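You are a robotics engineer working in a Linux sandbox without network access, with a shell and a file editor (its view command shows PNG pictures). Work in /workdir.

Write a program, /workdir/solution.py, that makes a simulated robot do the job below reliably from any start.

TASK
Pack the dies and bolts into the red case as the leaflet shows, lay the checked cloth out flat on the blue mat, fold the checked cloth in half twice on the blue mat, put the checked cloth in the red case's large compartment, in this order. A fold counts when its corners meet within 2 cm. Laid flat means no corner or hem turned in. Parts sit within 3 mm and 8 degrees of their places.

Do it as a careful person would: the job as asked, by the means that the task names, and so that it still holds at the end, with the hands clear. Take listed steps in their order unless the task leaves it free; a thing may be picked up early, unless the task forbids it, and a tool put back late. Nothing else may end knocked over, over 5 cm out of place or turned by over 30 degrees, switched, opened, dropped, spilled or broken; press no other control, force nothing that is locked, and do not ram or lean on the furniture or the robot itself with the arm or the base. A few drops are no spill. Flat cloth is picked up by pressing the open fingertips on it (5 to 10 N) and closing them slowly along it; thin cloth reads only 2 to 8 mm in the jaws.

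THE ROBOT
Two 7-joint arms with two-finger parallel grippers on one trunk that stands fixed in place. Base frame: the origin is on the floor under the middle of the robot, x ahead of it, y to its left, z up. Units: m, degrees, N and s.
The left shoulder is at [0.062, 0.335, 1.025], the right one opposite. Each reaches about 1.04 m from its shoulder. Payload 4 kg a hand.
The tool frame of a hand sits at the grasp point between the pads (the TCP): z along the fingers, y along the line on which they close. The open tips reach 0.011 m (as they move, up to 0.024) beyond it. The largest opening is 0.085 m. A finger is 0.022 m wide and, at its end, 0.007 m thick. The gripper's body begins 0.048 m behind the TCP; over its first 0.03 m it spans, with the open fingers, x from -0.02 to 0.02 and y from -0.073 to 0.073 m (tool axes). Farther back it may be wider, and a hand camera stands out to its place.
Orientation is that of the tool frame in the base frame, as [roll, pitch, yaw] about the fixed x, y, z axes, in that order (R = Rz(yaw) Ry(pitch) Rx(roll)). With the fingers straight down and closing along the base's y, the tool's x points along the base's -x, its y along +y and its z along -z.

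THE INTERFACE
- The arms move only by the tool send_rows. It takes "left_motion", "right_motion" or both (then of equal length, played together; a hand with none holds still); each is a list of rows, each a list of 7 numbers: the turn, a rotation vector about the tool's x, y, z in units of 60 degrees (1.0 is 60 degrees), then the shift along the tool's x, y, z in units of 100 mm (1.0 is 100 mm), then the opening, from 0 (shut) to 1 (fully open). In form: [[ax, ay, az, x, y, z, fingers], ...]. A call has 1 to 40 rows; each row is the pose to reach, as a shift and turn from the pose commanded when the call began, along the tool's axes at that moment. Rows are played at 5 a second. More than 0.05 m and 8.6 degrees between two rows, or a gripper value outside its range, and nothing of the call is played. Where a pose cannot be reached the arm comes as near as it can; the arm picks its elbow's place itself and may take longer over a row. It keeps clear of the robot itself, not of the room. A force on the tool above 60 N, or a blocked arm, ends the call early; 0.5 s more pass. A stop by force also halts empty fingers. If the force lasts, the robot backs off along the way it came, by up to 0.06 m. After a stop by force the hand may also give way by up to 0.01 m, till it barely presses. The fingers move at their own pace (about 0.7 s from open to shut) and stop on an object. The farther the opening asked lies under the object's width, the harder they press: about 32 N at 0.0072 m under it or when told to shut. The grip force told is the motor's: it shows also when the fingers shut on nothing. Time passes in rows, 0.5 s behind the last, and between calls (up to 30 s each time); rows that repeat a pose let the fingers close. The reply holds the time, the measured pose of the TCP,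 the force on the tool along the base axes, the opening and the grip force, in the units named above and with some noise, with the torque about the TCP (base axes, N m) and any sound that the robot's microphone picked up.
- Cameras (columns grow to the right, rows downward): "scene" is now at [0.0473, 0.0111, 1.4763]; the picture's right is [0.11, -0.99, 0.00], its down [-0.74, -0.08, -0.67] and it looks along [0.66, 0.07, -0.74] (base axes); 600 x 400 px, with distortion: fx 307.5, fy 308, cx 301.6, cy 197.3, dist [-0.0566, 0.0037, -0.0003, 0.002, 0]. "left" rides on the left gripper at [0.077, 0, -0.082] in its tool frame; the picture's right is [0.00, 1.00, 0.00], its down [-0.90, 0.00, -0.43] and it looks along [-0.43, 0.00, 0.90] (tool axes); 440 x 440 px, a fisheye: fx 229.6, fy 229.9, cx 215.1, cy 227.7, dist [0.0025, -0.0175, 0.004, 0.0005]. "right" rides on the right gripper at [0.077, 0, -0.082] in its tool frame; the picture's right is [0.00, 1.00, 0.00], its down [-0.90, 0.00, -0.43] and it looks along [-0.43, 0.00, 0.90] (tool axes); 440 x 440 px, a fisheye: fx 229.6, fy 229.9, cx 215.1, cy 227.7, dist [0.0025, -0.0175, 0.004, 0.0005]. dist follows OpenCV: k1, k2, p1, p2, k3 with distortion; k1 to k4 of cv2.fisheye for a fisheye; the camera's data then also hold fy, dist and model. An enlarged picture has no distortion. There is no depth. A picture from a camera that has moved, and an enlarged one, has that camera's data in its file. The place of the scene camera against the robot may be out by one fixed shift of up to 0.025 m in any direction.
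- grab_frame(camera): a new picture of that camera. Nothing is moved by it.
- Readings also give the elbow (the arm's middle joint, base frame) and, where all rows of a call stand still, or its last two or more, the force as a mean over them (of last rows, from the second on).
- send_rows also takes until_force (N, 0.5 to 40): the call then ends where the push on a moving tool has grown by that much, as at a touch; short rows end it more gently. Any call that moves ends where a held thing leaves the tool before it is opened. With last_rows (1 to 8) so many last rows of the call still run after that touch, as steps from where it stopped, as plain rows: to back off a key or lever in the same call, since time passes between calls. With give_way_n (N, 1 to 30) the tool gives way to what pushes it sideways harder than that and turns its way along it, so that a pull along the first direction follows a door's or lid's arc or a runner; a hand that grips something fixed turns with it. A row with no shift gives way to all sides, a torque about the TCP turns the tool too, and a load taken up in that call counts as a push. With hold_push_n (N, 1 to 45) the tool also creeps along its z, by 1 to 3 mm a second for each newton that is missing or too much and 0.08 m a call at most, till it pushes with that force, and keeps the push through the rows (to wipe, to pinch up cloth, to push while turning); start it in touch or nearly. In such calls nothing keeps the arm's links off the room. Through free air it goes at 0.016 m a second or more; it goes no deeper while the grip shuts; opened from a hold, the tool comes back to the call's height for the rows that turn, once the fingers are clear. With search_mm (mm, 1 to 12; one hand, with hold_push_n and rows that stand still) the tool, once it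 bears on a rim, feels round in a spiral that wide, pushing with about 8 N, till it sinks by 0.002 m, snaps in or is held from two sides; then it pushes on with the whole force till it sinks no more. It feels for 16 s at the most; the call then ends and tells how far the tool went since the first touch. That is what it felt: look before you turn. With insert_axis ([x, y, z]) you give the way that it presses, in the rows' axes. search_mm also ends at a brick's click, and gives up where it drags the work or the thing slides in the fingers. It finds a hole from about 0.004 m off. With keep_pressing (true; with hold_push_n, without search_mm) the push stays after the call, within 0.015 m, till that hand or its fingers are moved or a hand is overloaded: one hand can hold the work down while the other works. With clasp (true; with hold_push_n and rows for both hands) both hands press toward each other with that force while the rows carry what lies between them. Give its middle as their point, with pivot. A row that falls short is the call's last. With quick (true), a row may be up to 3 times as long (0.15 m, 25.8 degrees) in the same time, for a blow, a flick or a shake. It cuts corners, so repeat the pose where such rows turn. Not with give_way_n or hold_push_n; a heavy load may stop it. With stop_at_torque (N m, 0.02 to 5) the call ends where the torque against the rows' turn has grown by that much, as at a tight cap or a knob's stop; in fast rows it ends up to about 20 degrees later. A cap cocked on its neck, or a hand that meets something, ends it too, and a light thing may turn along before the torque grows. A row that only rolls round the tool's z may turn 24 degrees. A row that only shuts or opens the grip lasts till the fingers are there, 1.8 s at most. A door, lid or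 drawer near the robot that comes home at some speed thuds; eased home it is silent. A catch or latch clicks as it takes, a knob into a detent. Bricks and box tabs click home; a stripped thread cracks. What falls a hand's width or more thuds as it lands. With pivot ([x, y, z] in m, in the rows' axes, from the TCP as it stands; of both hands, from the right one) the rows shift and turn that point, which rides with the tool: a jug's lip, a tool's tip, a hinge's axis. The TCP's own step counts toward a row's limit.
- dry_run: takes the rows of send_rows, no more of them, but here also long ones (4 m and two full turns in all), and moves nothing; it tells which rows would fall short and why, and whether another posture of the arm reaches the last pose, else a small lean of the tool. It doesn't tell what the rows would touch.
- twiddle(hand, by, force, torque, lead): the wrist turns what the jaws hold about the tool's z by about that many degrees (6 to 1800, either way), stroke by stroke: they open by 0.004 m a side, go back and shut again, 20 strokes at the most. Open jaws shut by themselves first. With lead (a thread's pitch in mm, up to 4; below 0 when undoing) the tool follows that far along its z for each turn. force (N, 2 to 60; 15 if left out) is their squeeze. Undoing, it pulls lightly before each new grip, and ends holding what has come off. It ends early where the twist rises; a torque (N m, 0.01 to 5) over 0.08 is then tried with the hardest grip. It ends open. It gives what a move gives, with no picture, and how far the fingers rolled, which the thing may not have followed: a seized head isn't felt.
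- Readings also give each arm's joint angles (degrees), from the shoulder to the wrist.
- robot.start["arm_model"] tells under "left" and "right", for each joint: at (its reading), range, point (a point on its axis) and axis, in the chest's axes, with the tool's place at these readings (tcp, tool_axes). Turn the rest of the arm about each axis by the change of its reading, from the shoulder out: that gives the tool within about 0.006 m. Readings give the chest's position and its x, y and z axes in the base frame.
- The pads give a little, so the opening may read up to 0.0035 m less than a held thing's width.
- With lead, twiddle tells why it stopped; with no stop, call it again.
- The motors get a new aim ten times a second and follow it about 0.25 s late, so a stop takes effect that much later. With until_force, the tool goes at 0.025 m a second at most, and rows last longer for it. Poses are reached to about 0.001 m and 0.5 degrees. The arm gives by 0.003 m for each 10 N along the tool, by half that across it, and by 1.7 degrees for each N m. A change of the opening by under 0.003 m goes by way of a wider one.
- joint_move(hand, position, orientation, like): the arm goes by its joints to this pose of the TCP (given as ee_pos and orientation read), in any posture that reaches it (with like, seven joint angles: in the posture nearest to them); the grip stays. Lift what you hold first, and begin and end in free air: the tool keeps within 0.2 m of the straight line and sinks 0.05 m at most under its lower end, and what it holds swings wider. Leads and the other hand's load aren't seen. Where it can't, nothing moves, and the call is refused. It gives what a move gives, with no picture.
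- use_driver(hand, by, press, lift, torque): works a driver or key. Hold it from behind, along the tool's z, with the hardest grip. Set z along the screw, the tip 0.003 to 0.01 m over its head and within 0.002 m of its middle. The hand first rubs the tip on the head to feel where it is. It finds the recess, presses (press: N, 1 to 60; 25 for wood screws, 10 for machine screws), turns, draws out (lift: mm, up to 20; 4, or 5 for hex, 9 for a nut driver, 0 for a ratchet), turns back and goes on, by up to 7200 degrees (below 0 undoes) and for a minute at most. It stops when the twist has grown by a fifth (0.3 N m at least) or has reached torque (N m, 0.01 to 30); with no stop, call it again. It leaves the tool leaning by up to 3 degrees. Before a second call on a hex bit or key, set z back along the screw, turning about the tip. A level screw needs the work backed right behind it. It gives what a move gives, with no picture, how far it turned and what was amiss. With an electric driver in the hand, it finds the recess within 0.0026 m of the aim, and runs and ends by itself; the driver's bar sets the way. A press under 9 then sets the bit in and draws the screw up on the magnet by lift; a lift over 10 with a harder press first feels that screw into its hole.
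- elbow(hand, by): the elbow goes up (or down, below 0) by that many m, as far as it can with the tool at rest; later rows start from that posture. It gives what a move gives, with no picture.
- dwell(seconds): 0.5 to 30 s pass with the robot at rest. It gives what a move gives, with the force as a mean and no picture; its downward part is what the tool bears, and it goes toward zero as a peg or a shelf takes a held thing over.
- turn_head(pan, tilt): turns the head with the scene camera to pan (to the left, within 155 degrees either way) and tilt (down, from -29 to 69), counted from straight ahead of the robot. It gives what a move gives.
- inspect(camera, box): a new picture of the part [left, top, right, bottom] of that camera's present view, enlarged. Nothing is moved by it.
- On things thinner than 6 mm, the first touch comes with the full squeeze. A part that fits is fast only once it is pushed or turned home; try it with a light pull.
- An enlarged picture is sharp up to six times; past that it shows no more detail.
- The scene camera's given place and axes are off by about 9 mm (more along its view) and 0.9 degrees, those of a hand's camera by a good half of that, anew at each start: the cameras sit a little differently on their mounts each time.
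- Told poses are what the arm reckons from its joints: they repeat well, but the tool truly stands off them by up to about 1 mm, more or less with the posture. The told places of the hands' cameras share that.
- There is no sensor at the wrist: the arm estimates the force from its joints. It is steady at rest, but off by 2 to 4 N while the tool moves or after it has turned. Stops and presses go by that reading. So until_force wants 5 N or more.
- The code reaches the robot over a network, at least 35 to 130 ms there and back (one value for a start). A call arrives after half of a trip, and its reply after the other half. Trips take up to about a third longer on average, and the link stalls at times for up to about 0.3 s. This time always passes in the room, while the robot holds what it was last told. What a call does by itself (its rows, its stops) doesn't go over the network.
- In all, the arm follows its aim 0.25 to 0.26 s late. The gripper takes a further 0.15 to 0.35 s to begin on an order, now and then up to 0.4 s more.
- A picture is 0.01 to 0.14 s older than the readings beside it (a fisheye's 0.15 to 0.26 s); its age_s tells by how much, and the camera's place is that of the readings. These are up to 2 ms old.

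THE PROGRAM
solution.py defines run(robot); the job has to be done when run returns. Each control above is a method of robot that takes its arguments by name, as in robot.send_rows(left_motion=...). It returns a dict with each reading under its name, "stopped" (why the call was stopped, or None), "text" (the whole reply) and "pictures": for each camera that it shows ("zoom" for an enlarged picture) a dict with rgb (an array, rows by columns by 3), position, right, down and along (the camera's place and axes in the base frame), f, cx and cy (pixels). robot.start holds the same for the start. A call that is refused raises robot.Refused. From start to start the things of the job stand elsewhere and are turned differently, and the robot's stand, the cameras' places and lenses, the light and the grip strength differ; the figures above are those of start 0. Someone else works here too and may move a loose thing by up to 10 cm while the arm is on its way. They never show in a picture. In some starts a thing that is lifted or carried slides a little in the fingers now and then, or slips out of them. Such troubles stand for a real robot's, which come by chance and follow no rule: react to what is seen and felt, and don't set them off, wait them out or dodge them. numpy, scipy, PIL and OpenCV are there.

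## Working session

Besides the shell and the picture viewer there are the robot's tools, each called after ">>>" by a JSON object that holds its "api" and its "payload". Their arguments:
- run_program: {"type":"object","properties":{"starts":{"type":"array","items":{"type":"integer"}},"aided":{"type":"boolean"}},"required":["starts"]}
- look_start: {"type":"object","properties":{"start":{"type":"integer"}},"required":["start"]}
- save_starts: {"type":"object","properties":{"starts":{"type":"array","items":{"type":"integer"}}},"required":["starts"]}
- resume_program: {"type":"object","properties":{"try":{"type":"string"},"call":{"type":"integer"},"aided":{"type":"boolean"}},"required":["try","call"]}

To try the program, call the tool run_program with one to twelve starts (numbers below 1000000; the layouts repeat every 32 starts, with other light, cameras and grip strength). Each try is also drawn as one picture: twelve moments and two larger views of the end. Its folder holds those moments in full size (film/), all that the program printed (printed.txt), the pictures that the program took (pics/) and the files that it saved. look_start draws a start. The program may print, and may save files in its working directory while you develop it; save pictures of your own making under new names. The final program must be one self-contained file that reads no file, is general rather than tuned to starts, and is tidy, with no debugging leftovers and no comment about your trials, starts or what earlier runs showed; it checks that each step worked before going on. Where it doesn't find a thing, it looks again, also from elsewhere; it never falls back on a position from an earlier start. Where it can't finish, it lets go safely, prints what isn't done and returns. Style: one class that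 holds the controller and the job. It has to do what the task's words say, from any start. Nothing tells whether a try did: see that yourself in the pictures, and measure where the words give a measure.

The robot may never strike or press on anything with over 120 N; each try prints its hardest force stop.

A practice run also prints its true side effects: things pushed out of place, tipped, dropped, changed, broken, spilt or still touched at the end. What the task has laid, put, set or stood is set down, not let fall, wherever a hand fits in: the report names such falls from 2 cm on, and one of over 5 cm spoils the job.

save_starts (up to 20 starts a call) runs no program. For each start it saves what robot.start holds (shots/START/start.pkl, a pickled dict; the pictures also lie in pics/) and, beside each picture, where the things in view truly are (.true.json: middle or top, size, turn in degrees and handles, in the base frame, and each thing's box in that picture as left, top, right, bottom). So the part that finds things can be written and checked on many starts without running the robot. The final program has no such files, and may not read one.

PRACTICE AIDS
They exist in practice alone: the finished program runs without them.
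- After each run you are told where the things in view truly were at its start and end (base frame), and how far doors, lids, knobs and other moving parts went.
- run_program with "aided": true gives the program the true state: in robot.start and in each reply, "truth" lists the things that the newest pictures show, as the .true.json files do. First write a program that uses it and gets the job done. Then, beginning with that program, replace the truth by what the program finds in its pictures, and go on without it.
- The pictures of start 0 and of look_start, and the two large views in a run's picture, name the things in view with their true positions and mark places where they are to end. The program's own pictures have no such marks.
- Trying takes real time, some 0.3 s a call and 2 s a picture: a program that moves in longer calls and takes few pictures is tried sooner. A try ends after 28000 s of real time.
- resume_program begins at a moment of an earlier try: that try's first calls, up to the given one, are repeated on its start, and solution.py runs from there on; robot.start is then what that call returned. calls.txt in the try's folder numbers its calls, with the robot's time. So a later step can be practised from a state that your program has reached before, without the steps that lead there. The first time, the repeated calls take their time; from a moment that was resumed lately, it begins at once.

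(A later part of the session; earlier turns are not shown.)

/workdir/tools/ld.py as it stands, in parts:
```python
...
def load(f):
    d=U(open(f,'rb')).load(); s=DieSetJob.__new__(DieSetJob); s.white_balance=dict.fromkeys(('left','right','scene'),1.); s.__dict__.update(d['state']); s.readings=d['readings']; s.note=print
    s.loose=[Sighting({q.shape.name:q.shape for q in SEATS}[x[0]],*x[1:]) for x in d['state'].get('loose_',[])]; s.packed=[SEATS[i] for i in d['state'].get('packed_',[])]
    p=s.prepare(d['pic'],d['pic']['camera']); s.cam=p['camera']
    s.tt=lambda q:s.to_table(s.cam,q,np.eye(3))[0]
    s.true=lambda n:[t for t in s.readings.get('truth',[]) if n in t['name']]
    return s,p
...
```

```bash
cd /workdir && sed -n 1,270p src/40_cloth.py
```

```text
    # ------------------------------------------------------------------ seeing the cloth

    def look_at_cloth(self):
        """Looks down on the mat and makes out the cloth on it; None if it is not there."""
        hand, other, middle = self.near_hand, self.far_hand, np.zeros(2)
        square_on = -self.outward(hand, middle)
        self.travel({hand: self.viewpoint(hand, middle, 0.17, 0.36, square_on),
                     other: self.rest[other]})
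        return self.cloth_in(self.enlarge(hand, at_height(level_grid(middle, MAT_HALF, 0.01), 0)))

    def red_lines(self, rgb):
        """How much thin red lines stand out from the pale parts of a map's colours."""
        red = np.nan_to_num(redness(rgb))
        pale = np.median(np.append(red[blueness(rgb) < -0.035], 0))
        red = np.maximum(cv2.GaussianBlur(np.maximum(red, pale - 0.015), (0, 0), 1.0), pale)
        return cv2.morphologyEx(red.astype(np.float32), cv2.MORPH_TOPHAT, disc(6))

    def heap_in(self, picture):
        """Level points, 1 cm apart, that the cloth covers in a picture.  Only its red lines tell it
        from the table."""
        ground = level_grid((0.02, 0), (MAT_HALF[0] + 0.05, 0.55), MAP_STEP)
        rgb = self.colours(picture, at_height(ground, 0.01))
        other_red = ndimage.maximum_filter(ndimage.minimum_filter(redness(rgb) > 0.15, 6), 40)
        threads = (self.red_lines(rgb) > 0.01) & (rgb.max(-1) > 60) & ~other_red
        labels = ndimage.label(threads)[0]
        threads &= (np.bincount(labels.ravel()) > 80)[labels]
        patch = largest_patch(cv2.morphologyEx(threads.astype(np.uint8), cv2.MORPH_CLOSE, disc(24)))
        return ground[::10, ::10][patch[::10, ::10]]

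    def find_heap(self):
        """A spot near the middle of the cloth with room for a pinch, wherever on the table it lies."""
        known, self.heap = self.heap, self.heap[:0]
        for spot in (known.mean(0) if len(known) else self.lost_at, *SEARCH_SPOTS, self.in_case(COMPARTMENT)[:2]):
            hand = self.nearest_hand(spot)
            self.take_turn(hand, self.viewpoint(hand, spot, 0.17, 0.32, 0, 10))
            heap = self.heap_in(self.enlarge(hand, at_height(level_grid(spot, 0.17, 0.01), 0.01)))
            if len(heap) > 30:
                room = self.clearance(at_height(heap, 0)[:, None], [0])
                return heap[np.argmin(length(heap - heap.mean(0)) + 0.7 * heap[:, X].clip(0.13) - 5 * room)]
        raise RuntimeError("the cloth is not to be found")

    def cloth_in(self, picture):
        ground = level_grid((0, 0), MAP_HALF, MAP_STEP)
        rgb = self.colours(picture, at_height(ground, 0.004))
        blue = cv2.GaussianBlur(blueness(rgb), (0, 0), 0.8)
        if (blue <= 0.1).sum() < 2000:
            return None
        level = 0.35 * np.median(blue[blue > 0.15]) + 0.65 * np.median(blue[blue <= 0.1])
        mask = cv2.morphologyEx((blue < level).astype(np.uint8), cv2.MORPH_OPEN, disc(1))
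        mask = ndimage.binary_fill_holes(largest_patch(mask)).astype(np.uint8)
        contour = cv2.findContours(mask, cv2.RETR_EXTERNAL, cv2.CHAIN_APPROX_NONE)[0][0][:, 0]
        outline = ground[contour[:, 1], contour[:, 0]]
        area = cv2.contourArea(outline.astype(np.float32), oriented=True)
        outline = ndimage.gaussian_filter1d(outline[::1 if area > 0 else -1], 1.2, 0, mode="wrap")
        depth = ndimage.distance_transform_edt(np.pad(mask, 1), MAP_STEP)[1:-1, 1:-1]
        cloth = Cloth(depth.astype(np.float32), self.red_lines(rgb), outline, abs(area), [])
        return cloth._replace(tips=self.tips_of(cloth))

    def tips_of(self, cloth):
        """The places where the outline turns sharply."""
        outline = cloth.outline
        ahead = bearing(np.roll(outline, -14, axis=0) - outline)
        turn = wrap(ahead - bearing(outline - np.roll(outline, 14, axis=0)))
        tips = []
        peaks = (turn > 30) & (turn >= ndimage.maximum_filter1d(turn, 29, mode="wrap"))
        for index in np.flatnonzero(peaks):
            near = np.roll(outline, -index, axis=0)
            if any(length(tip.point - near[0]) < 0.01 for tip in tips):
                continue
            first, last = bearing(near[22] - near[4]), bearing(near[-22] - near[-4])
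            angle = (last - first) % 360
            tip = Tip(near[0], first + angle / 2, angle, False)
            tips.append(tip._replace(corner=self.is_corner(cloth, tip)))
        return tips

    def is_corner(self, cloth, tip):
        """Tells the cloth's own corners from the ends of folds: no red line runs close by them."""
        strong = np.percentile(cloth.lines[cloth.depth > 0], 92)
        lines = level_grid((0, 0), MAP_HALF, MAP_STEP)[(cloth.lines > 0.55 * strong) & (cloth.depth > 0.0015)]
        return bool(tip.angle < 125 and (length(lines - tip.point) < 0.0155).sum() < 6)

    def four_corners(self, cloth):
        """The points of the outline that reach farthest into its bounding rectangle's corners."""
        angle = cv2.minAreaRect(cloth.outline.astype(np.float32))[2]
        diagonals = direction(wrap(angle, 90) + np.array([45, 135, 225, 315]))
        return cloth.outline[np.argmax(diagonals @ cloth.outline.T, axis=1)]

    def flaw(self, cloth, size):
        """How far the outline strays from a rectangle of the given size, in and out together."""
        def beyond(place):
            past = np.abs(turned(cloth.outline - place[:2], -place[2])) - np.divide(size, 2)
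            return length(np.maximum(past, 0)) + np.minimum(past.max(1), 0)

        centre, _, angle = cv2.minAreaRect(cloth.outline.astype(np.float32))
        place = least_squares(beyond, [*centre, wrap(angle, 90)], x_scale=(1, 1, 500)).x
        corners = place[:2] + turned(combinations((-0.5, 0.5), (-0.5, 0.5)) * size, place[2])
        blunt = length(corners[:, None] - cloth.outline).min(1).max() / np.sqrt(2)
        return max(beyond(place).max(), 0) + max(-beyond(place).min(), blunt)

    def middle_lines(self, cloth):
        """The two lines that halve the cloth: from its left to its right edge, and near to far."""
        corners = self.four_corners(cloth)
        middles = (corners + np.roll(corners, -1, axis=0)) / 2
        lines = [first + np.linspace(-0.2, 1.2, 500)[:, None] * (last - first)
                 for first, last in (middles[::2], middles[1::2])]
        return [line[on_map(cloth.depth, line) > 0.0005][[0, -1]] for line in lines]

    # ------------------------------------------------------------------ holding the cloth

    def cheapest(self, hand, poses, costs, count=40):
        """The cheapest usable ones of rows of poses, with their costs."""
        found = []
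        for batch in np.array_split(np.argsort(costs), len(costs) // 150 + 1):
            found.extend(batch[self.usable(hand, poses[batch])])
            if len(found) >= count:
                break
        found = np.array(found[:3 * count], int)
        return poses[found], costs[found]

    def touch_choices(self, hand, spots, headings, costs, gap, pitches=LEANS):
        """Poses with the fingertips on the mat, given a spot and a cost for each of some headings."""
        index, pitches = combinations(range(len(headings)), pitches).astype(int).T
        spots = np.broadcast_to(spots, (len(headings), 2))[index]
        headings, costs = np.array(headings)[index], np.broadcast_to(costs, len(headings))[index]
        poses = touching(at_height(spots, MAT_TOP), headings, pitches, 0, gap)
        wound = np.abs(wrap(headings - self.outward(hand, spots)))
        return self.cheapest(hand, poses, costs + 0.8 * np.abs(pitches) + 0.1 * wound)

    def spot_choices(self, hand, spot, gap, pitches=LEANS):
        """Poses with the fingertips on one spot of the mat, turned any way."""
        headings = self.outward(hand, spot) + np.arange(-90, 91, 15.0)
        return self.touch_choices(hand, spot, headings, 0, gap, pitches)

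    def tip_choices(self, hand, cloth, point, heading, gap):
        """Poses for a pinch as near to a point as leaves both fingertips well on the cloth."""
        headings = heading + np.arange(-180, 180, 15.0)
        near = level_grid(point, 0.06, 0.002).reshape(-1, 2)
        ahead, aside = direction(headings)[:, None], direction(headings + 90)[:, None]
        depth = np.min([on_map(cloth.depth, near + side * offset) for side in (1, -1)
                        for offset in (aside * (gap / 2 + 0.004), ahead * 0.015)], axis=0)
        off = length(near - point) + 10 * np.maximum(gap / 4 - depth, 0)
        costs = 0.8 * np.abs(wrap(headings - heading, 180)) + 1000 * off.min(1)
        return self.touch_choices(hand, near[off.argmin(1)], headings, costs, gap)

    def hold_choices(self, hand, point, heading, pitch):
        """Poses that hold the cloth at a point, the less turned from the given angles the better."""
        turns, pitches, rolls = combinations(np.arange(-120, 121, 15), np.arange(-24, 66, 12),
                                             np.arange(-48, 49, 12)).T
        poses = touching(point, heading + turns, pitches, rolls, 0)
        poses[:, Z] += 0.008 * np.abs(np.sin(np.radians(rolls)))
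        costs = np.abs(turns) + 0.5 * np.abs(pitches - pitch) + 0.8 * np.abs(rolls)
        return self.cheapest(hand, poses, costs)

    def pair_up(self, choices):
        """The cheapest poses, one from each hand's choices, that keep the arms apart."""
        if not all(len(poses) for poses, _ in choices.values()):
            return None, np.inf
        if len(choices) == 1:
            (hand, (poses, costs)), = choices.items()
            return {hand: poses[0]}, costs[0]
        balls = {hand: self.arm_balls(hand, self.postures(hand, poses)[0], poses)
                 for hand, (poses, _) in choices.items()}
        cost = choices["left"][1][:, None] + choices["right"][1]
        for batch in np.array_split(np.argsort(cost, axis=None), cost.size // 300 + 1):
            left, right = np.unravel_index(batch, cost.shape)
            apart = self.arms_clearance(balls["left"][left], balls["right"][right]) > 0.012
            if apart.any():
                left, right = left[apart][0], right[apart][0]
                poses = choices["left"][0][left], choices["right"][0][right]
                return dict(zip(HANDS, poses)), cost[left, right]
        return None, np.inf

    def handiest(self, choices):
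        """Of both hands' choices the cheapest pose, by its hand."""
        hands = [hand for hand in HANDS if len(choices[hand][0])]
        if not hands:
            raise RuntimeError("the cloth is out of reach")
        hand = min(hands, key=lambda hand: choices[hand][1][0])
        return {hand: choices[hand][0][0]}

    def has_hold(self, hand):
        return self.gap[hand] == 0 and self.width(hand) > 0.0009

    def hover_over(self, poses):
        """Takes hands to just above the poses, an idle hand out of the way; returns where they are."""
        hover = {hand: changed(pose, -tool_axes(pose)[:, 2] * 0.005) for hand, pose in poses.items()}
        self.travel({**self.rest, **hover}, 0.09)
        return hover

    def pinch(self, poses, toward=None):
        """Presses open fingertips on the cloth and shuts them slowly; True if all have cloth.

        A fingertip on the side of the given point stays where it is, so as not to pull there."""
        hover = self.hover_over(poses)
        ways = {}
        for hand, pose in hover.items():
            closing = direction(pose[HEADING] + 90)
            share = 0 if toward is None else closing @ unit(toward - fingertips(pose)[:2])
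            gaps = pose[GAP] * np.array([1, 1, 1, 1, 1, 0.8, 0.6, 0.4, 0.2, 0, 0])
            ways[hand] = [changed(pose, at_height(closing * share * (pose[GAP] - late) / 2, 0), gap=gap)
                          for late, gap in zip(gaps, gaps[1:])]
        self.move(ways, hold_push_n=8)
        self.move({hand: [changed(self.pose(hand), UP * 0.012)] * 2 for hand in poses})
        return all(self.has_hold(hand) for hand in poses)

    def stroke(self, poses, shifts, force):
        """Presses fingertips on the cloth and slides each by its shift."""
        hover = self.hover_over(poses)
        self.move({hand: [pose] * 4 + [changed(pose, at_height(shift, 0))]
                   for (hand, pose), shift in zip(hover.items(), shifts)}, 0.007, hold_push_n=force)
        self.move({hand: [changed(self.pose(hand), UP * 0.04)] for hand in poses})

    def let_go(self, hands, gap=PINCH_GAP, sweep=(0, 0)):
        """Opens the hands by a gap and lifts them; a sweep on the way lays the pinched ridge over."""
        sweep = at_height(sweep, 0)
        poses = {hand: changed(self.pose(hand), sweep / 6, gap=min(self.width(hand) + gap, OPEN))
                 for hand in hands}
        self.move({hand: [pose] * 3 + [changed(pose, sweep + UP * z) for z in (0.002, 0.04)]
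                   for hand, pose in poses.items()}, 0.013)

    def plan_carry(self, poses, stations, turn=0.0):
        """Ways on which hands take the cloth through stations (a point for each hand), and a cost."""
        ways, worst = {hand: [] for hand in poses}, 0.0
        for station in stations:
            chosen, cost = self.pair_up({
                hand: self.hold_choices(hand, point, pose[HEADING] + turn, min(pose[PITCH], 24))
                for (hand, pose), point in zip(poses.items(), station)})
            if chosen is None:
                return None, np.inf
            worst = max(worst, cost)
            for hand, pose in chosen.items():
                ways[hand].append(pose)
        return ways, worst

    def carry(self, poses, stations, turn=0.0, step=0.03):
        """Takes the cloth, pinched in the given poses, through stations; True if it stays held."""
        ways, _ = self.plan_carry(poses, stations, turn)
        if ways is None:
            raise RuntimeError("the arms cannot carry the cloth that way")
        self.go(ways, step=step)
        return all(self.has_hold(hand) for hand in poses)

    def abreast(self, middles, across, span):
        """Stations for both hands on either side of the middles, the left one toward `across`."""
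        half = at_height(direction(across) * span / 2, 0)
        return [(middle + half, middle - half) for middle in middles]

    def trailing(self, end, heading, hang, drag):
        """Points through which a hanging cloth is laid down, drawn straight on the way.

        Its lower edge comes down on a shallow slope, so that it trails and does not tuck under."""
        profile = [(hang + drag + 0.04, hang + 0.04), (hang + drag + 0.035, hang + 0.012),
                   (hang + drag - 0.035, hang - 0.018), (drag, 0.025), (0, 0.007)]
        return [at_height(end - back * direction(heading), z) for back, z in profile]

    def strain(self, stations):
        """A cost for how far out, and how far across each other, stations take the arms."""
        shoulders = np.array([self.shoulder(hand)[:2] for hand in HANDS])
        points = np.array(stations)[..., :2]
        crossed = np.abs(wrap(bearing(points[:, 0] - points[:, 1]) - bearing(shoulders[0] - shoulders[1])))
        out = np.maximum(length(points - shoulders).max(0) - 0.7, 0)
        if crossed.max() > 110 or out.max() > 0.26:
            return np.inf
        return 1000 * (out ** 2).sum() + 2 * max(crossed.max() - 45, 0)

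    # ------------------------------------------------------------------ spreading the cloth

    def trail_out(self, spot):
        """Lifts the cloth by one spot and trails it out across the mat: a corner comes last."""
        poses = self.handiest({hand: self.spot_choices(hand, spot, 0.04) for hand in HANDS})
```

```bash
cd /workdir && sed -n 271,540p src/40_cloth.py
```

```text
        hand, = poses
        if self.pinch(poses):
            heading = 180 + 45 * np.sign(self.shoulder(hand)[Y])
            points = self.trailing(0.13 * direction(heading), heading, 0.28, 0.06)
            self.carry(poses, [[point] for point in (at_height(0.8 * spot, 0.25), *points)],
                       wrap(self.outward(hand, np.zeros(2)) - poses[hand][HEADING]), 0.035)
        self.let_go([hand])

    def hem_ends(self, cloth, tip):
        """The far ends of the two nearly straight stretches of outline that meet at a tip."""
        start = np.argmin(length(cloth.outline - tip.point))
        for sense in (1, -1):
            run = np.roll(cloth.outline, -start, axis=0)[::sense][4:230]
            bend = np.abs(wrap(bearing(run[10:] - run[:-10]) - bearing(run[10:] - tip.point)))
            yield run[np.argmax(np.append(bend, 99) > 30)]

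    def pairs_to_lift(self, cloth):
        """Pairs of points to lift the cloth by, with the odds that they lie on one hem."""
        pairs = []
        for first, second in itertools.combinations(cloth.tips, 2):
            chord = second.point - first.point
            slants = wrap(np.array([first.inward - bearing(chord), bearing(-chord) - second.inward]))
            askew = min(np.abs(wrap(slants - side)).max() for side in (45, -45))
            odds = (0.1, 0.3, 1.0)[first.corner + second.corner] * np.interp(askew, (15, 45), (1, 0.5))
            odds *= np.interp(length(chord), (0.07, 0.1, 0.25, 0.275, 0.3), (0, 0.8, 1, 1, 0.05))
            pairs.append((odds, np.array([first.point, second.point])))
        for tip in cloth.tips:
            for end in self.hem_ends(cloth, tip) if tip.corner else ():
                odds = np.interp(length(end - tip.point), (0.09, 0.12, 0.2), (0, 0.45, 0.7))
                pairs.append((odds, np.array([tip.point, end])))
        for points in self.lifted_by[-1:]:
            pairs = [(odds * (0.3 if odds < 0.8 and length(pair[:, None] - points).min(1).max() < 0.06
                              else 1), pair) for odds, pair in pairs]
        return sorted((pair for pair in pairs if pair[0] > 0.12), key=lambda pair: -pair[0])

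    def plan_spread(self, cloth, points, gap):
        """How to lift the cloth by two points, the left hand's first, and which way to lay it.

        It is laid toward the side that the held hem faces, or that hem would end turned over."""
        chord = bearing(points[0] - points[1])
        facing = np.sign((points.mean(0) - cloth.outline.mean(0)) @ direction(chord + 90))
        options = []
        for across in (0, 90, 180):
            heading = across + 90 * facing
            middles = self.trailing(CLOTH_PLACE + 0.125 * direction(heading), heading, 0.24, 0.035)
            cost = self.strain(self.abreast(middles, across, 0.22)) + 0.3 * abs(wrap(across - chord))
            options.append((cost + self.strain([points]), across, middles))
        cost, across, middles = min(options, key=lambda option: option[0])
        if np.isinf(cost):
            return cost, None, across, middles
        poses, awkward = self.pair_up({
            hand: self.tip_choices(hand, cloth, point, chord + 90, gap)
            for hand, point in zip(HANDS, points)})
        return cost + awkward, poses, across, middles

    def span(self):
        return length(fingertips(self.pose("left")) - fingertips(self.pose("right")))

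    def draw_taut(self, across):
        """Moves the hands apart till the cloth pulls, or as far as one hem could reach."""
        outward = at_height(direction(across), 0) * max(CLOTH_SIDE - self.span(), 0.002) / 2
        self.move({hand: [changed(self.pose(hand), sign * outward)]
                   for hand, sign in zip(HANDS, (1, -1))}, 0.004, until_force=5)

    def spread_once(self, cloth, gap):
        """Lifts the cloth in both hands and lays it down again; False if a pinch missed."""
        plans = [(odds, *self.plan_spread(cloth, points, gap))
                 for odds, pair in self.pairs_to_lift(cloth)[:5] for points in (pair, pair[::-1])]
        plans = [plan for plan in plans if np.isfinite(plan[1])]
        if not plans:
            self.trail_out(self.spot_by_edge(cloth))
            return True
        odds, cost, poses, across, middles = max(plans, key=lambda plan: plan[0] - plan[1] / 600)
        self.note("PAIR", odds, cost, across, [fingertips(p)[:2] for p in poses.values()], [p[3:5] for p in poses.values()])
        caught = self.pinch(poses, np.mean([fingertips(pose)[:2] for pose in poses.values()], axis=0))
        if caught:
            left, right = (fingertips(self.pose(hand)) for hand in HANDS)
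            turn = wrap(across - bearing(left - right))
            lift = [at_height((left + right) / 4, 0.2), at_height(middles[0] / 2, 0.29)]
            span = min(self.span() - 0.005, 0.22)
            if self.carry(poses, self.abreast(lift, across, span), turn, 0.035):
                self.draw_taut(across)
            self.note("SPAN", self.span(), [self.width(h) for h in HANDS])
            stations = self.abreast(middles, across, self.span() - 0.008)
            self.carry(poses, stations, turn)
            self.lifted_by.append(np.array(stations[-1])[:, :2])
        self.let_go(HANDS)
        return caught

    def spot_by_edge(self, cloth):
        """Some spot of the cloth, near its outline, that has room for both fingertips."""
        ground = level_grid((0, 0), MAP_HALF, MAP_STEP)
        spots = ground[np.abs(cloth.depth - min(0.026, cloth.depth.max())) < 0.002]
        return spots[self.chance.integers(len(spots))]

    def smooth(self, cloth):
        """Draws the cloth a little way across the mat by two corners: its wrinkles sink flat."""
        corners = self.four_corners(cloth)
        middle = corners.mean(0)
        hems = np.stack([corners, np.roll(corners, -1, axis=0)], axis=1)
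        hem = hems[np.argmax((hems.mean(1) - middle) @ (CLOTH_PLACE - middle))]
        ahead = unit(hem.mean(0) - middle)
        way = ahead * np.clip((CLOTH_PLACE - middle) @ ahead + 0.012, 0.02, 0.04)
        plans = [(*self.pair_up({hand: self.spot_choices(hand, spot, 0.002)
                                 for hand, spot in zip(HANDS, spots)}), spots)
                 for spots in (middle + 0.84 * (ends - middle) for ends in (hem, hem[::-1]))]
        poses, _, spots = min(plans, key=lambda plan: plan[1])
        if poses:
            self.stroke(poses, way + 0.007 * unit(spots - spots.mean(0)), 6)

    def spread_cloth(self):
        """Lays the cloth out flat on the mat and returns it as seen."""
        gap, flaws = PINCH_GAP, []
        for _ in range(30):
            cloth = self.look_at_cloth()
            if cloth is None or cloth.area < 0.014:
                self.trail_out(self.find_heap())
                continue
            flaws.append(self.flaw(cloth, (CLOTH_SIDE, CLOTH_SIDE)))
            if flaws[-1] < 0.011:
                return cloth
            if cloth.area > 0.88 * CLOTH_SIDE ** 2 and (len(flaws) < 2 or flaws[-1] < 0.8 * flaws[-2]):
                self.smooth(cloth)
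            else:
                gap = PINCH_GAP if self.spread_once(cloth, gap) else min(gap + 0.005, 0.045)
                flaws.clear()
        raise RuntimeError("the cloth does not come to lie flat")

    # ------------------------------------------------------------------ folding and stowing

    def crease_choices(self, hand, end, inward, at_open_edge):
        """Poses for a pinch across a crease, near one end.

        Where two layers lie open, the fingers' lowest edge has to be on the very rim."""
        spot = end + 0.014 * direction(inward)
        if not at_open_edge:
            return self.touch_choices(hand, spot, (inward, inward + 180), (0, 10), PINCH_GAP)
        return self.touch_choices(hand, spot, (inward,), 0, PINCH_GAP, range(30, 55, 6))

    def plan_fold(self, ends, heading, open_end):
        """How the left and the right hand take the ends of a crease and lay it toward a heading."""
        chord = bearing(ends[0] - ends[1])
        turn = wrap(heading + 90 - chord, 180) if heading else wrap(90 - chord)
        end = FOLDED_PLACE + (CLOTH_SIDE / 4 - 0.015) * direction(heading)
        stations = self.abreast(self.trailing(end, heading, CLOTH_SIDE / 2 - 0.013, 0.03),
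                                chord + turn, length(ends[0] - ends[1]) - 0.03)
        if abs(turn) > 120 or np.isinf(self.strain([at_height(ends, 0), *stations])):
            return np.inf, None, stations, turn
        poses, cost = self.pair_up({
            hand: self.crease_choices(hand, end, inward, np.array_equal(end, open_end))
            for hand, end, inward in zip(HANDS, ends, (chord + 180, chord))})
        if poses:
            cost += 0.3 * abs(turn) + self.plan_carry(poses, stations, turn)[1]
        return cost, poses, stations, turn

    def fold(self, creases, heading, open_end=None):
        """Lifts the cloth at both ends of the handiest crease, so that its halves hang side by
        side, and lays it down with the crease toward the heading.  Returns it as seen then."""
        plans = [self.plan_fold(ends, heading, open_end)
                 for crease in creases for ends in (crease, crease[::-1])]
        cost, poses, stations, turn = min(plans, key=lambda plan: plan[0])
        if np.isinf(cost):
            raise RuntimeError("the arms cannot reach the crease")
        self.note("FOLD", cost, turn, [fingertips(p)[:2] for p in poses.values()], [p[3:5] for p in poses.values()])
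        sweep = np.zeros(2)
        if self.pinch(poses):
            left, right = (fingertips(pose) for pose in poses.values())
            for share in np.linspace(0, 1, int(abs(turn) / 25) + 2)[:-1]:
                middle = (left + right) / 2 * (1 - share) + np.mean(stations[0], axis=0) * share
                self.carry(poses, self.abreast([at_height(middle, 0.16)], bearing(left - right) + share * turn,
                                               length(left - right) - 0.002), share * turn, 0.022)
            self.carry(poses, stations, turn, 0.025)
            sweep = 0.022 * direction(heading)
        self.let_go(HANDS, 0.013, sweep)
        return self.look_at_cloth()

    def bare_lower_layer(self, edge, inward):
        """Slides the upper layer back from the open edge, so that a pinch there takes the lower."""
        poses = self.handiest({hand: self.touch_choices(hand, edge + 0.026 * direction(inward),
                                                        (inward,), 0, 0.002, range(10, 50, 6))
                               for hand in HANDS})
        self.stroke({hand: changed(pose, UP * 0.003) for hand, pose in poses.items()},
                    [0.02 * direction(inward)], 3)

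    def pat(self, spot, height):
        """Presses the stacked corners down: they tend to stand up."""
        poses = self.handiest({hand: self.spot_choices(hand, spot, 0.004, range(0, 50, 6))
                               for hand in HANDS})
        self.stroke({hand: changed(pose, UP * height) for hand, pose in poses.items()}, [(0, 0.001)], 3)

    def is_folded(self, cloth, size):
        return cloth is not None and self.flaw(cloth, np.multiply(size, CLOTH_SIDE)) < 0.013

    def fold_twice(self, cloth):
        """Folds the flat cloth in half twice; returns it as seen, or None where a fold went wrong."""
        for _ in range(3):
            if cloth and cloth.area > 0.9 * CLOTH_SIDE ** 2:
                cloth = self.fold(self.middle_lines(cloth), 0)
        if not self.is_folded(cloth, (0.5, 1)):
            return None
        for _ in range(3):
            if cloth and cloth.area > 0.44 * CLOTH_SIDE ** 2:
                crease = self.middle_lines(cloth)[1]
                self.bare_lower_layer(crease[0], bearing(crease[1] - crease[0]))
                cloth = self.fold([crease], -90, crease[0])
        if not self.is_folded(cloth, (0.5, 0.5)):
            return None
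        corners = self.four_corners(cloth)
        self.pat(corners[1] + 0.01 * unit(corners[3] - corners[1]), 0.005)
        return cloth

    def scoop_choices(self, hand, spot, heading, end):
        """Poses with one fingertip on the folded cloth and the other on the mat before its crease."""
        pitches = np.array([10, -10, -15, -20, *range(15, 56, 5)])
        pitches = pitches[self.usable(hand, touching(end, 0, pitches, 0, 0))]
        poses = touching(at_height(spot, MAT_TOP), heading, pitches, 5, SCOOP_GAP)
        return self.cheapest(hand, poses, np.abs(pitches - 1)) if len(poses) else (poses, pitches)

    def is_stowed(self):
        """Whether the cloth lies folded in the compartment, with the walls bare all round."""
        middle, hand = self.in_case(COMPARTMENT)[:2], self.packer
        self.take_turn(hand, self.viewpoint(hand, middle, 0.13, 0.3, -self.outward(hand, middle)))
        picture = self.enlarge(hand, at_height(level_grid(middle, 0.13, 0.01), 0.01))
        floor = self.in_case(level_grid(COMPARTMENT, 0.087, 0.002), 0.008)
        covered = (redness(self.colours(picture, floor)) < 0.15).sum() * 0.002 ** 2
        walls = self.case_walls()[0][:, None] + at_height(level_grid((0, 0), 0.003, 0.001).reshape(-1, 2), 0)
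        hidden = (redness(self.colours(picture, walls)) < 0.15).all(1).sum() * 0.002
        self.note("STOWED", covered / CLOTH_SIDE ** 2, hidden)
        return 0.2 < covered / CLOTH_SIDE ** 2 < 0.32 and hidden < 0.01

    def stow_cloth(self, cloth):
        """Takes the folded cloth by its crease and draws it over the case's wall into the
        compartment; True if it then lies there as it should."""
        aheads, heights = (0.165, 0.115, 0.025, -0.025, -0.04), (0.025, 0.05, 0.05, 0.035, 0.014)
        for _ in range(4):
            trailing, crease = self.middle_lines(cloth)[0]
            spot = crease + (SCOOP_GAP / 2 - 0.008) * unit(trailing - crease)
            points = self.in_case(COMPARTMENT + np.outer(aheads, (0, 1)), heights)
            poses = self.handiest({
                hand: self.scoop_choices(hand, spot, bearing(crease - trailing) + 90, points[-1])
                for hand in HANDS})
            (hand, pose), = poses.items()
            if self.pinch(poses, trailing):
                self.lost_at = points[2, :2]
                self.go({hand: touching(points, self.case[3], pose[PITCH], np.zeros(5), 0)}, step=0.025)
                self.let_go([hand], 0.014, 0.018 * direction(self.case[3] - 90))
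                return self.is_stowed()
            self.let_go([hand])
            cloth = self.look_at_cloth()
            if not self.is_folded(cloth, (0.5, 0.5)):
                break
        return False

    def put_cloth_away(self):
        """Spreads, folds and stows the cloth; where a step goes wrong, it is spread out again."""
        for _ in range(5):
            cloth = self.fold_twice(self.spread_cloth())
            if cloth:
                self.check_case()
                if self.stow_cloth(cloth):
                    return
        raise RuntimeError("the cloth does not stay folded")
```

```bash
cd /workdir && ls runs | tail -15 && cat tools/cs.py tools/cm.py tools/ld.py tools/ed.py tools/build.py && cat exp/e10.py && python3 - <<'E'
import pickle,glob
d=pickle.load(open(sorted(glob.glob('/workdir/runs/030_start56/p*.pkl'))[-1],'rb'))
for t in d['readings']['truth']:
    if 'cloth' in t['name']: print(t)
E
```

```text
028_start3
029_start0
029_start3
030_start32
030_start33
030_start35
030_start36
030_start37
030_start39
030_start42
030_start46
030_start48
030_start50
030_start56
030_start62
import sys,re,glob,ast,numpy as np
for d in sorted(glob.glob(f'/workdir/runs/{sys.argv[1]}*'),key=lambda d:int(d.split('start')[1])):
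    o=[]
    L=open(d+"/log.txt").read().splitlines(); fold=False; k=[i for i,l in enumerate(L) if "] CLOTH" in l]
    if not k: continue
    L=L[k[0]:]
    for l in L:
        n=l.split(' ')[0][1:]
        if 'hold_push' in l and 'search' not in l: o.append('w'+'/'.join('%.1f'%(1000*float(x)) for x in re.findall(r' w([\d.]+)',l)))
        elif '] CLOTH' in l:
            m=re.search(r'CLOTH (\S+) (\[\[.*\]\]) \(?([\d.]*)',l);C=np.array(ast.literal_eval(m[2]))*1000
            D=sorted((np.linalg.norm((C[i]-C[j])[:2]),np.linalg.norm(C[i]-C[j])) for i in range(4) for j in range(i))
            o.append(f'|#{n} {m[3]}'+''.join(' <%.0f,%.0f>'%x for x in D if x[0]<60 and fold))
        elif '] flaw' in l: o.append('f%.0f'%(1000*float(l.split()[-1])))
        elif '] PAIR' in l: o.append('p%.2f'%float(l.split()[4])); fold=False
        elif '] SPAN' in l: o.append('s%.0f'%(1000*float(l.split()[4]))+('!' if re.search(r'0\.0[,\]]|0\.000',l) else ''))
        elif '] FOLD' in l: o.append('FOLD'); fold=True
        elif "] TROUBLE" in l: o.append("<<"+l.split("TROUBLE")[1][:30]+">>")
        elif "] STOWED" in l: o.append("STOW%.2f,%.3f"%tuple(map(float,l.split()[-2:])))
        elif "out of reach" in l: o.append("OOR#"+n)
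        elif 'Error' in l and not l.startswith(' '): o.append(l[:90])
        elif 'stopped' in l and 'as much as was asked' not in l: o.append(f'(#{n} '+l[l.index('stopped'):][15:75]+')')
        elif n=='1': fold=False
    print(d.split('/')[-1],' '.join(o),[l for l in L if l.startswith('[')][-1].split(']')[0])
# cm.py cols scale RUN_START[:from[-to]] ... : cloth looks with true corners (green), detected corners (red), next pinches (yellow L, cyan R) and lay direction
import sys; from ld import *
ims=[];lab=[];cols=int(sys.argv[1]);sc=float(sys.argv[2]); N=r'-?\d*\.?\d+(?:e-?\d+)?'
for a in sys.argv[3:]:
    r,_,ix=a.partition(':'); d=f'/workdir/runs/{r.split("_")[0]}_start{r.split("_")[1]}'; lo,_,hi=ix.partition('-'); lo=int(lo or 0); hi=int(hi or 9999); im=None
    px=lambda q:(int((.19+cy-q[1])*1000*sc),int((.19-q[0])*1000*sc))
    for l in open(d+'/log.txt'):
        if not l.startswith('['): continue
        n=int(l.split()[0][1:])
        if '] CLOTH' in l:
            im=None
            if not lo<=n<=hi: continue
            s,p=load(f'{d}/p{n:03d}.pkl'); cy=-.3 if 'CLOTH 0 ' in l else 0; im=top(s,p,(0,cy),.19,.001/sc); t=s.true('checked cloth')
            for q in t[0]['own_corners'] if t else (): cv2.circle(im,px(s.tt(q)),3,(0,255,0),1)
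            ims.append(im); lab.append(f"{r[4:]} #{n} {t and t[0]['lies_open']}")
        elif im is not None and ('] PAIR' in l or '] FOLD' in l):
            A=[np.array(re.findall(N,x),float) for x in re.findall(r'array\(([^)]*)\)',l)]
            for q,hp,c in zip(A[:2],A[2:],((0,255,255),(255,255,0))): cv2.line(im,px(q+direction(hp[0]+90)*.015),px(q-direction(hp[0]+90)*.015),c,2)
            if 'PAIR' in l: lab[-1]+=' a'+l.split()[6]
mont(ims,cols,'/workdir/view/a.png',1,lab)
import sys,pickle,glob,re; sys.path.insert(0,'/workdir/tools')
from core import *
import core
from mont import mont
np.set_printoptions(precision=4,suppress=True,linewidth=200)
class U(pickle.Unpickler):
    def find_class(s,m,n):
        try: return super().find_class(m,n)
        except Exception: return getattr(core,n)
def load(f):
    d=U(open(f,'rb')).load(); s=DieSetJob.__new__(DieSetJob); s.white_balance=dict.fromkeys(('left','right','scene'),1.); s.__dict__.update(d['state']); s.readings=d['readings']; s.note=print
    s.loose=[Sighting({q.shape.name:q.shape for q in SEATS}[x[0]],*x[1:]) for x in d['state'].get('loose_',[])]; s.packed=[SEATS[i] for i in d['state'].get('packed_',[])]
    p=s.prepare(d['pic'],d['pic']['camera']); s.cam=p['camera']
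    s.tt=lambda q:s.to_table(s.cam,q,np.eye(3))[0]
    s.true=lambda n:[t for t in s.readings.get('truth',[]) if n in t['name']]
    return s,p
def top(s,p,c=(0,0),half=.18,step=.001,z=.003):
    return np.nan_to_num(s.colours(p,at_height(level_grid(c,half,step),z)))[::-1,::-1,::-1].clip(0,255).astype(np.uint8).copy()
def bgr(p): return p['rgb'][...,::-1].astype(np.uint8).copy()
def recal(d):
    """calibration of an old run, redone with the present code"""
    fs=sorted(glob.glob(d+'/p*.pkl')); s,_=load(fs[7]); st=pickle.load(open(f"/workdir/shots/{d.split('start')[1]}/start.pkl",'rb'))
    for k in (0,3):
        V=[load(f)[1] for f in fs[k:k+3]]; h=V[0]['camera']; s.readings=st; V=[s.prepare(st['pictures'][h],h)]+V; s.readings=load(fs[k+2])[0].readings; s.chance=np.random.default_rng(0); s.e=s.calibrate(h,V)
    return s
def upd(f,s0):
    s,p=load(f); s.frame=s0.frame; s.mount=s0.mount; s.white_balance=s0.white_balance; s.chance=np.random.default_rng(0); return s,p
def sub(f,a,b,new):
    f='/workdir/'+f;s=open(f).read();i=s.index(a);j=s.index(b,i+1) if b else len(s);open(f,'w').write(s[:i]+new+s[j:])
def rep(f,a,new):
    f='/workdir/'+f;s=open(f).read();assert s.count(a)==1,(s.count(a),a);open(f,'w').write(s.replace(a,new))
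import sys,glob
src=''.join(open(f).read() for f in sorted(glob.glob('/workdir/src/*.py')))
open('/workdir/tools/core.py','w').write(src)
for f in sys.argv[1:]: src+='\n'+open(f).read()
open('/workdir/solution.py','w').write(src)
class E(Dev):
    SPREADS=8
    def is_corner(self,c,t): return bool(length(self.own()[:,:2]-t.point).min()<.010 and t.angle<125)
    def peek(self,*a):
        super().peek(*a); self.note('HANG',[self.width(h) for h in HANDS],self.own().round(3).tolist())
    def flaw(self,c):
        f=super().flaw(c); self.note('flaw',round(f,4)); return f
    def find_heap(self): return self.tt(self.true('checked cloth')[0]['centre'])[:2]
    def clear_mat(self,T):
        P=[self.tt(t['centre']) for t in T if 'die' in t['name'] and 'case' not in t['name']]
        for i,c in enumerate(P):
            if c[1]<.205:
                h='left'; G=level_grid((-.125,.30),(.055,.06),.01).reshape(-1,2)
                d=G[np.argmax(length(G[:,None]-np.array(P)[:,:2]).min(1))]; P[i]=np.array([*d,c[2]])
                for pt in range(0,70,5):
                    g=np.array([*c+UP*.015,0,pt,0,.06]); g[0]-=.012*np.sin(np.radians(pt)); g[2]-=.012*(1-np.cos(np.radians(pt))); e=changed(g,P[i]-c)
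                    if self.usable(h,np.array([g,e])).all(): break
                self.travel({h:g}); self.move({h:[changed(g,gap=0)]*2+[changed(g,UP*.06,gap=0),changed(e,UP*.06,gap=0),changed(e,gap=0),changed(e,gap=0),e,e]})
def run(robot):
    s=E(robot); T=robot.start['truth']; v=int(robot.start['pictures']['scene']['f']*10)
    try:
        s.find_workplace(); s.travel({s.near_hand:s.rest[s.near_hand]}) if s.near_hand=='right' else 0; s.clear_mat(T); s.readings['truth']=T
        if s.near_hand=='right': s.travel({'left':s.rest['left']})
        s.trail_out(s.find_heap())
        c=s.spread_cloth(); g=(.024,.032)[v%2]; s.note('VAR',g)
        s.fold(s.creases_of(c),np.array([-.06,0]),(0,180),g); c=s.look_at_cloth()
        s.fold(s.creases_of(c)[1:],np.array([-.06,-.05]),(-90,),.04); c=s.look_at_cloth()
    except Exception: s.note(traceback.format_exc()); print('EXC')
{'name': 'checked cloth', 'centre': [0.65, 0.141, 0.749], 'corners': [[0.757, 0.051, 0.76], [0.775, 0.21, 0.752], [0.544, 0.239, 0.75], [0.537, 0.102, 0.755]], 'top_z': 0.769, 'own_corners': [[0.727, 0.073, 0.757], [0.578, 0.116, 0.743], [0.568, 0.237, 0.743], [0.769, 0.205, 0.743]], 'lies_open': 0.61}
```

```bash
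cd /workdir/tools && python3 cs.py 030 | cut -c1-220 | head -90
```

```text
030_start33 |#198 0.28 w8.0 |#207 0.29 f102 p0.81 w5.6/1.6 s47 |#216 0.44 f88 p0.87 w6.4/2.0 s264 |#226 0.46 f95 p0.55 w2.0/0.8 |#232 0.44 f100 p0.84 w3.2/2.0 s138 |#241 0.64 f62 p0.98 w2.7/2.0 s203 |#250 0.93 f25 w1.2/1
030_start37 |#155 0.28 w5.9 (#162 2 (right hand): the held thing left the tool; the commanded ) |#166 0.28 w5.6 |#175 0.43 f75 p0.53 w1.8/1.8 s96 |#184 0.68 f61 p0.96 w1.8/2.1 OOR#188 OOR#189 OOR#191 s258 OOR#192 << an a
030_start50 |#253 0.22 w7.3 |#262 0.36 f104 p0.70 w2.7/2.7 s179 |#271 0.5 f76 p0.79 w1.6/2.7 s121 |#281 0.58 f85 p0.85 w4.1/1.9 s78 |#291 0.5 f96 p1.00 w1.9/2.4 s204 |#300 0.73 f47 p1.00 w1.6/1.9 s191 |#309 0.9 f17 w2.7/
030_start56 |#211 0.31 w1.9 |#220 0.33 f108 p0.87 w1.9/1.6 s93 |#229 0.7 f71 p0.99 w1.6/1.9 s190 |#238 0.78 f51 p0.82 w8.0/1.9 (#241 2 (left hand): the held thing left the tool; the commanded p) |#245 0.75 f48 p0.66 w1.6
```

```bash
cd /workdir/tools && python3 cs.py 030 && python3 cm.py 6 0.65 030_56
```

```text
030_start33 |#198 0.28 w8.0 |#207 0.29 f102 p0.81 w5.6/1.6 s47 |#216 0.44 f88 p0.87 w6.4/2.0 s264 |#226 0.46 f95 p0.55 w2.0/0.8 |#232 0.44 f100 p0.84 w3.2/2.0 s138 |#241 0.64 f62 p0.98 w2.7/2.0 s203 |#250 0.93 f25 w1.2/1.6 |#255 0.96 f18 w2.0/2.7 |#260 0.97 f17 p1.00 w2.0/2.0 s194 |#269 0.91 f28 w2.4/2.7 |#274 0.97 f16 w2.7/1.2 |#279 0.98 f13 |#281 0.98 f12 p1.00 w2.0/2.0 s196 |#290 0.94 f20 w2.4/2.4 |#295 0.96 f12 w2.0/2.4 |#300 0.98 f7 FOLD w2.0/2.0 |#311 0.51 <2,3> <11,11> f10 w2.0 FOLD w2.4/2.0 OOR#319 OOR#320 OOR#321 << an arm is held up (row 1: the>> OOR#322 |#327 0.21 <30,30> <48,48> <58,58> w8.0 |#338 0.39 f85 p0.86 w0.0/5.6 |#344 0.36 f86 p0.81 w2.4/2.0 s148 |#353 0.66 f50 p0.58 w2.0/1.6 s115 |#362 0.79 f55 p0.53 w1.6/1.6 s265!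 |#371 0.39 f210 p0.70 w2.0/2.7 s170 OOR#379 << row 1 steps farther than a ro>> |#386 0.45 f93 p0.70 w2.0/6.4 s198 |#395 0.45 f86 p0.70 w8.4/0.0 |#401 0.44 f88 p0.97 w2.4/2.0 s174 |#411 0.8 f32 p0.95 w7.6/2.0 s165 (# .move(ways, step):) TimeoutError: cap [417 1054s 3008r
030_start37 |#155 0.28 w5.9 (#162 2 (right hand): the held thing left the tool; the commanded ) |#166 0.28 w5.6 |#175 0.43 f75 p0.53 w1.8/1.8 s96 |#184 0.68 f61 p0.96 w1.8/2.1 OOR#188 OOR#189 OOR#191 s258 OOR#192 << an arm is held up (row 21: th>> OOR#194 OOR#195 OOR#200 OOR#203 << an arm is held up (row 1: the>> OOR#206 OOR#209 << an arm is held up (row 1: the>> OOR#212 OOR#215 << an arm is held up (row 1: the>> OOR#218 [218 461s 1286r
030_start50 |#253 0.22 w7.3 |#262 0.36 f104 p0.70 w2.7/2.7 s179 |#271 0.5 f76 p0.79 w1.6/2.7 s121 |#281 0.58 f85 p0.85 w4.1/1.9 s78 |#291 0.5 f96 p1.00 w1.9/2.4 s204 |#300 0.73 f47 p1.00 w1.6/1.9 s191 |#309 0.9 f17 w2.7/2.4 |#314 0.94 f12 w1.6/2.4 |#319 0.96 f9 FOLD w1.9/1.6 |#327 0.5 <2,3> <3,3> f6 w2.4 FOLD w1.9/1.9 |#338 0.26 <2,5> <6,8> <6,6> <32,33> <37,37> <38,38> f7 w4.9 w3.2 STOW0.25,0.000 |#354 0 <1,5> <8,13> <9,10> <19,19> <22,23> <22,22> [356 749s 2085r
030_start56 |#211 0.31 w1.9 |#220 0.33 f108 p0.87 w1.9/1.6 s93 |#229 0.7 f71 p0.99 w1.6/1.9 s190 |#238 0.78 f51 p0.82 w8.0/1.9 (#241 2 (left hand): the held thing left the tool; the commanded p) |#245 0.75 f48 p0.66 w1.6/1.6 s144 |#257 0.57 f66 p0.56 w1.6/1.6 s164 |#266 0.84 f42 p1.00 w1.6/2.6 s189 |#275 0.8 f43 p0.70 w1.9/2.9 s151 |#284 0.83 f45 p0.70 w1.6/1.6 OOR#290 s177 |#295 0.74 f41 p0.70 w1.6/1.9 s179 |#304 0.88 f22 p0.99 w1.9/1.6 s177 |#313 0.81 f39 p0.90 w1.6/2.9 s185 |#322 0.81 f32 p0.95 w6.4/2.6 s163 |#331 0.76 f37 p0.95 w1.6/1.6 s148 |#340 0.72 f46 w7.0 |#347 0.34 f104 p0.49 w2.6/2.9 s139 |#357 0.68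 f74 p0.60 w1.6/6.4 s151 |#366 0.66 f56 p1.00 w1.6/2.6 s197 |#377 0.69 f41 p0.56 w2.9/3.5 s117 |#386 0.61 f76 w1.9 TimeoutError: cap [391 1003s 3005r
```

View /workdir/view/a.png

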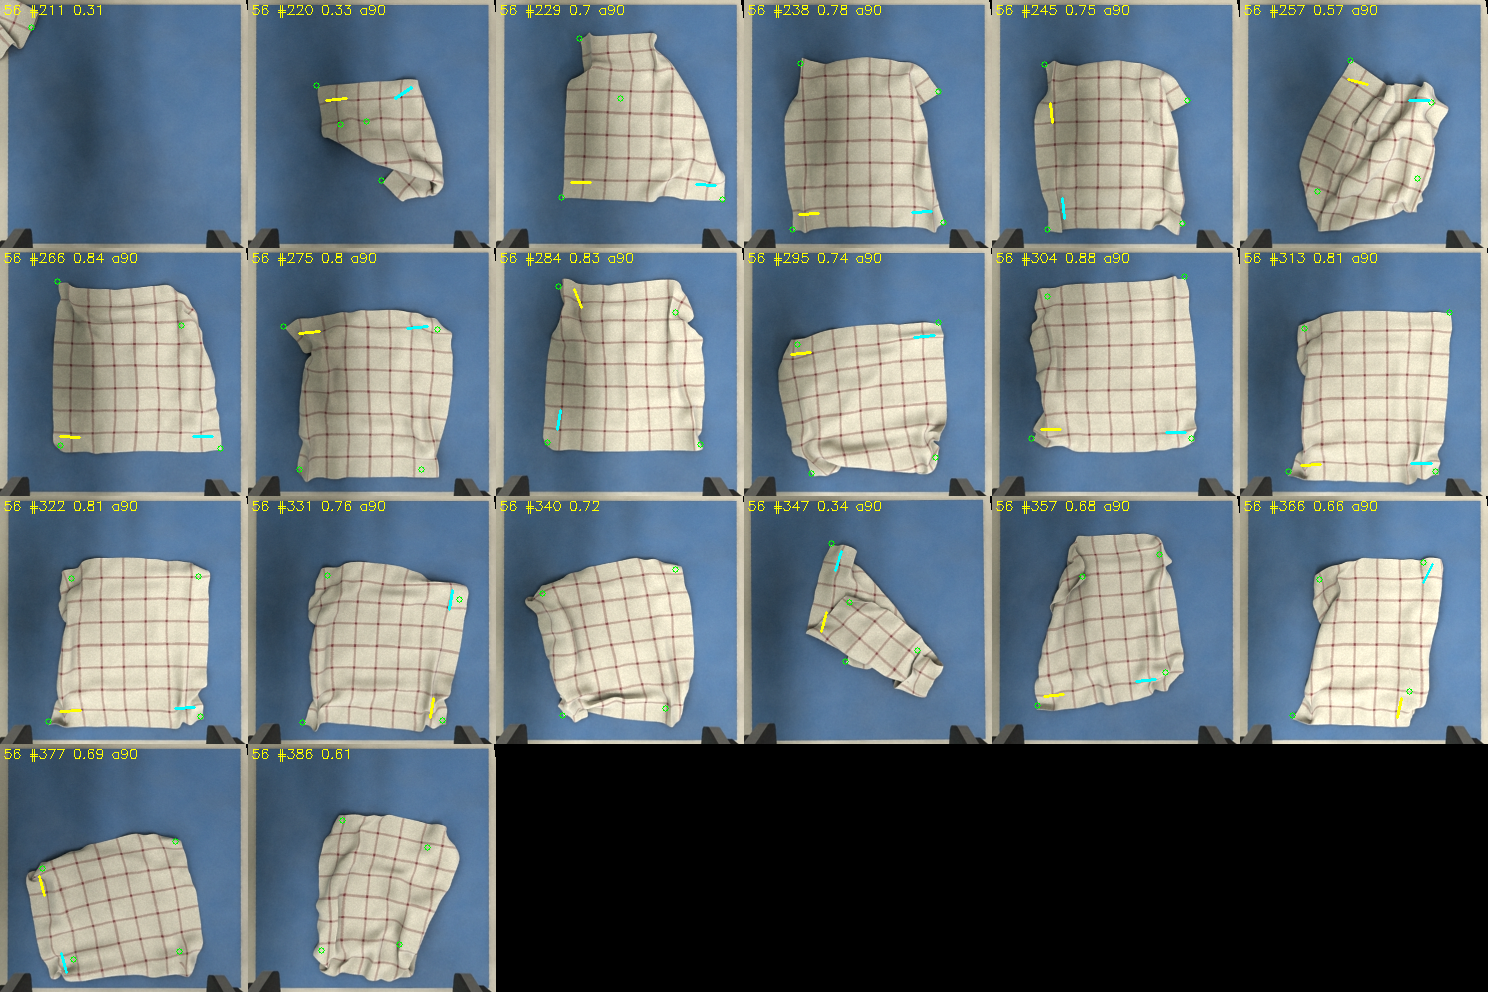

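```bash
cd /workdir/tools && python3 cm.py 4 1.0 030_50:300 030_33:290-330 && grep -a "CLOTH" ../runs/030_start50/log.txt | tail -3 | cut -c1-200
```

```text
[327 686s 1809r] CLOTH 0.0346 [[-0.134, -0.131, 0.007], [-0.136, -0.131, 0.009], [-0.128, 0.133, 0.006], [-0.13, 0.135, 0.005]] (0.5, 0.755)
[338 716s 1959r] CLOTH 0.0176 [[-0.13, 0.055, 0.003], [-0.1, 0.032, 0.003], [-0.127, 0.05, 0.008], [-0.128, 0.056, 0.007]] (0.26, 0.76)
[354 745s 2080r] CLOTH 0 [[-0.131, -0.251, 0.01], [-0.13, -0.251, 0.005], [-0.128, -0.273, 0.01], [-0.123, -0.255, 0.015]] (0,)
```

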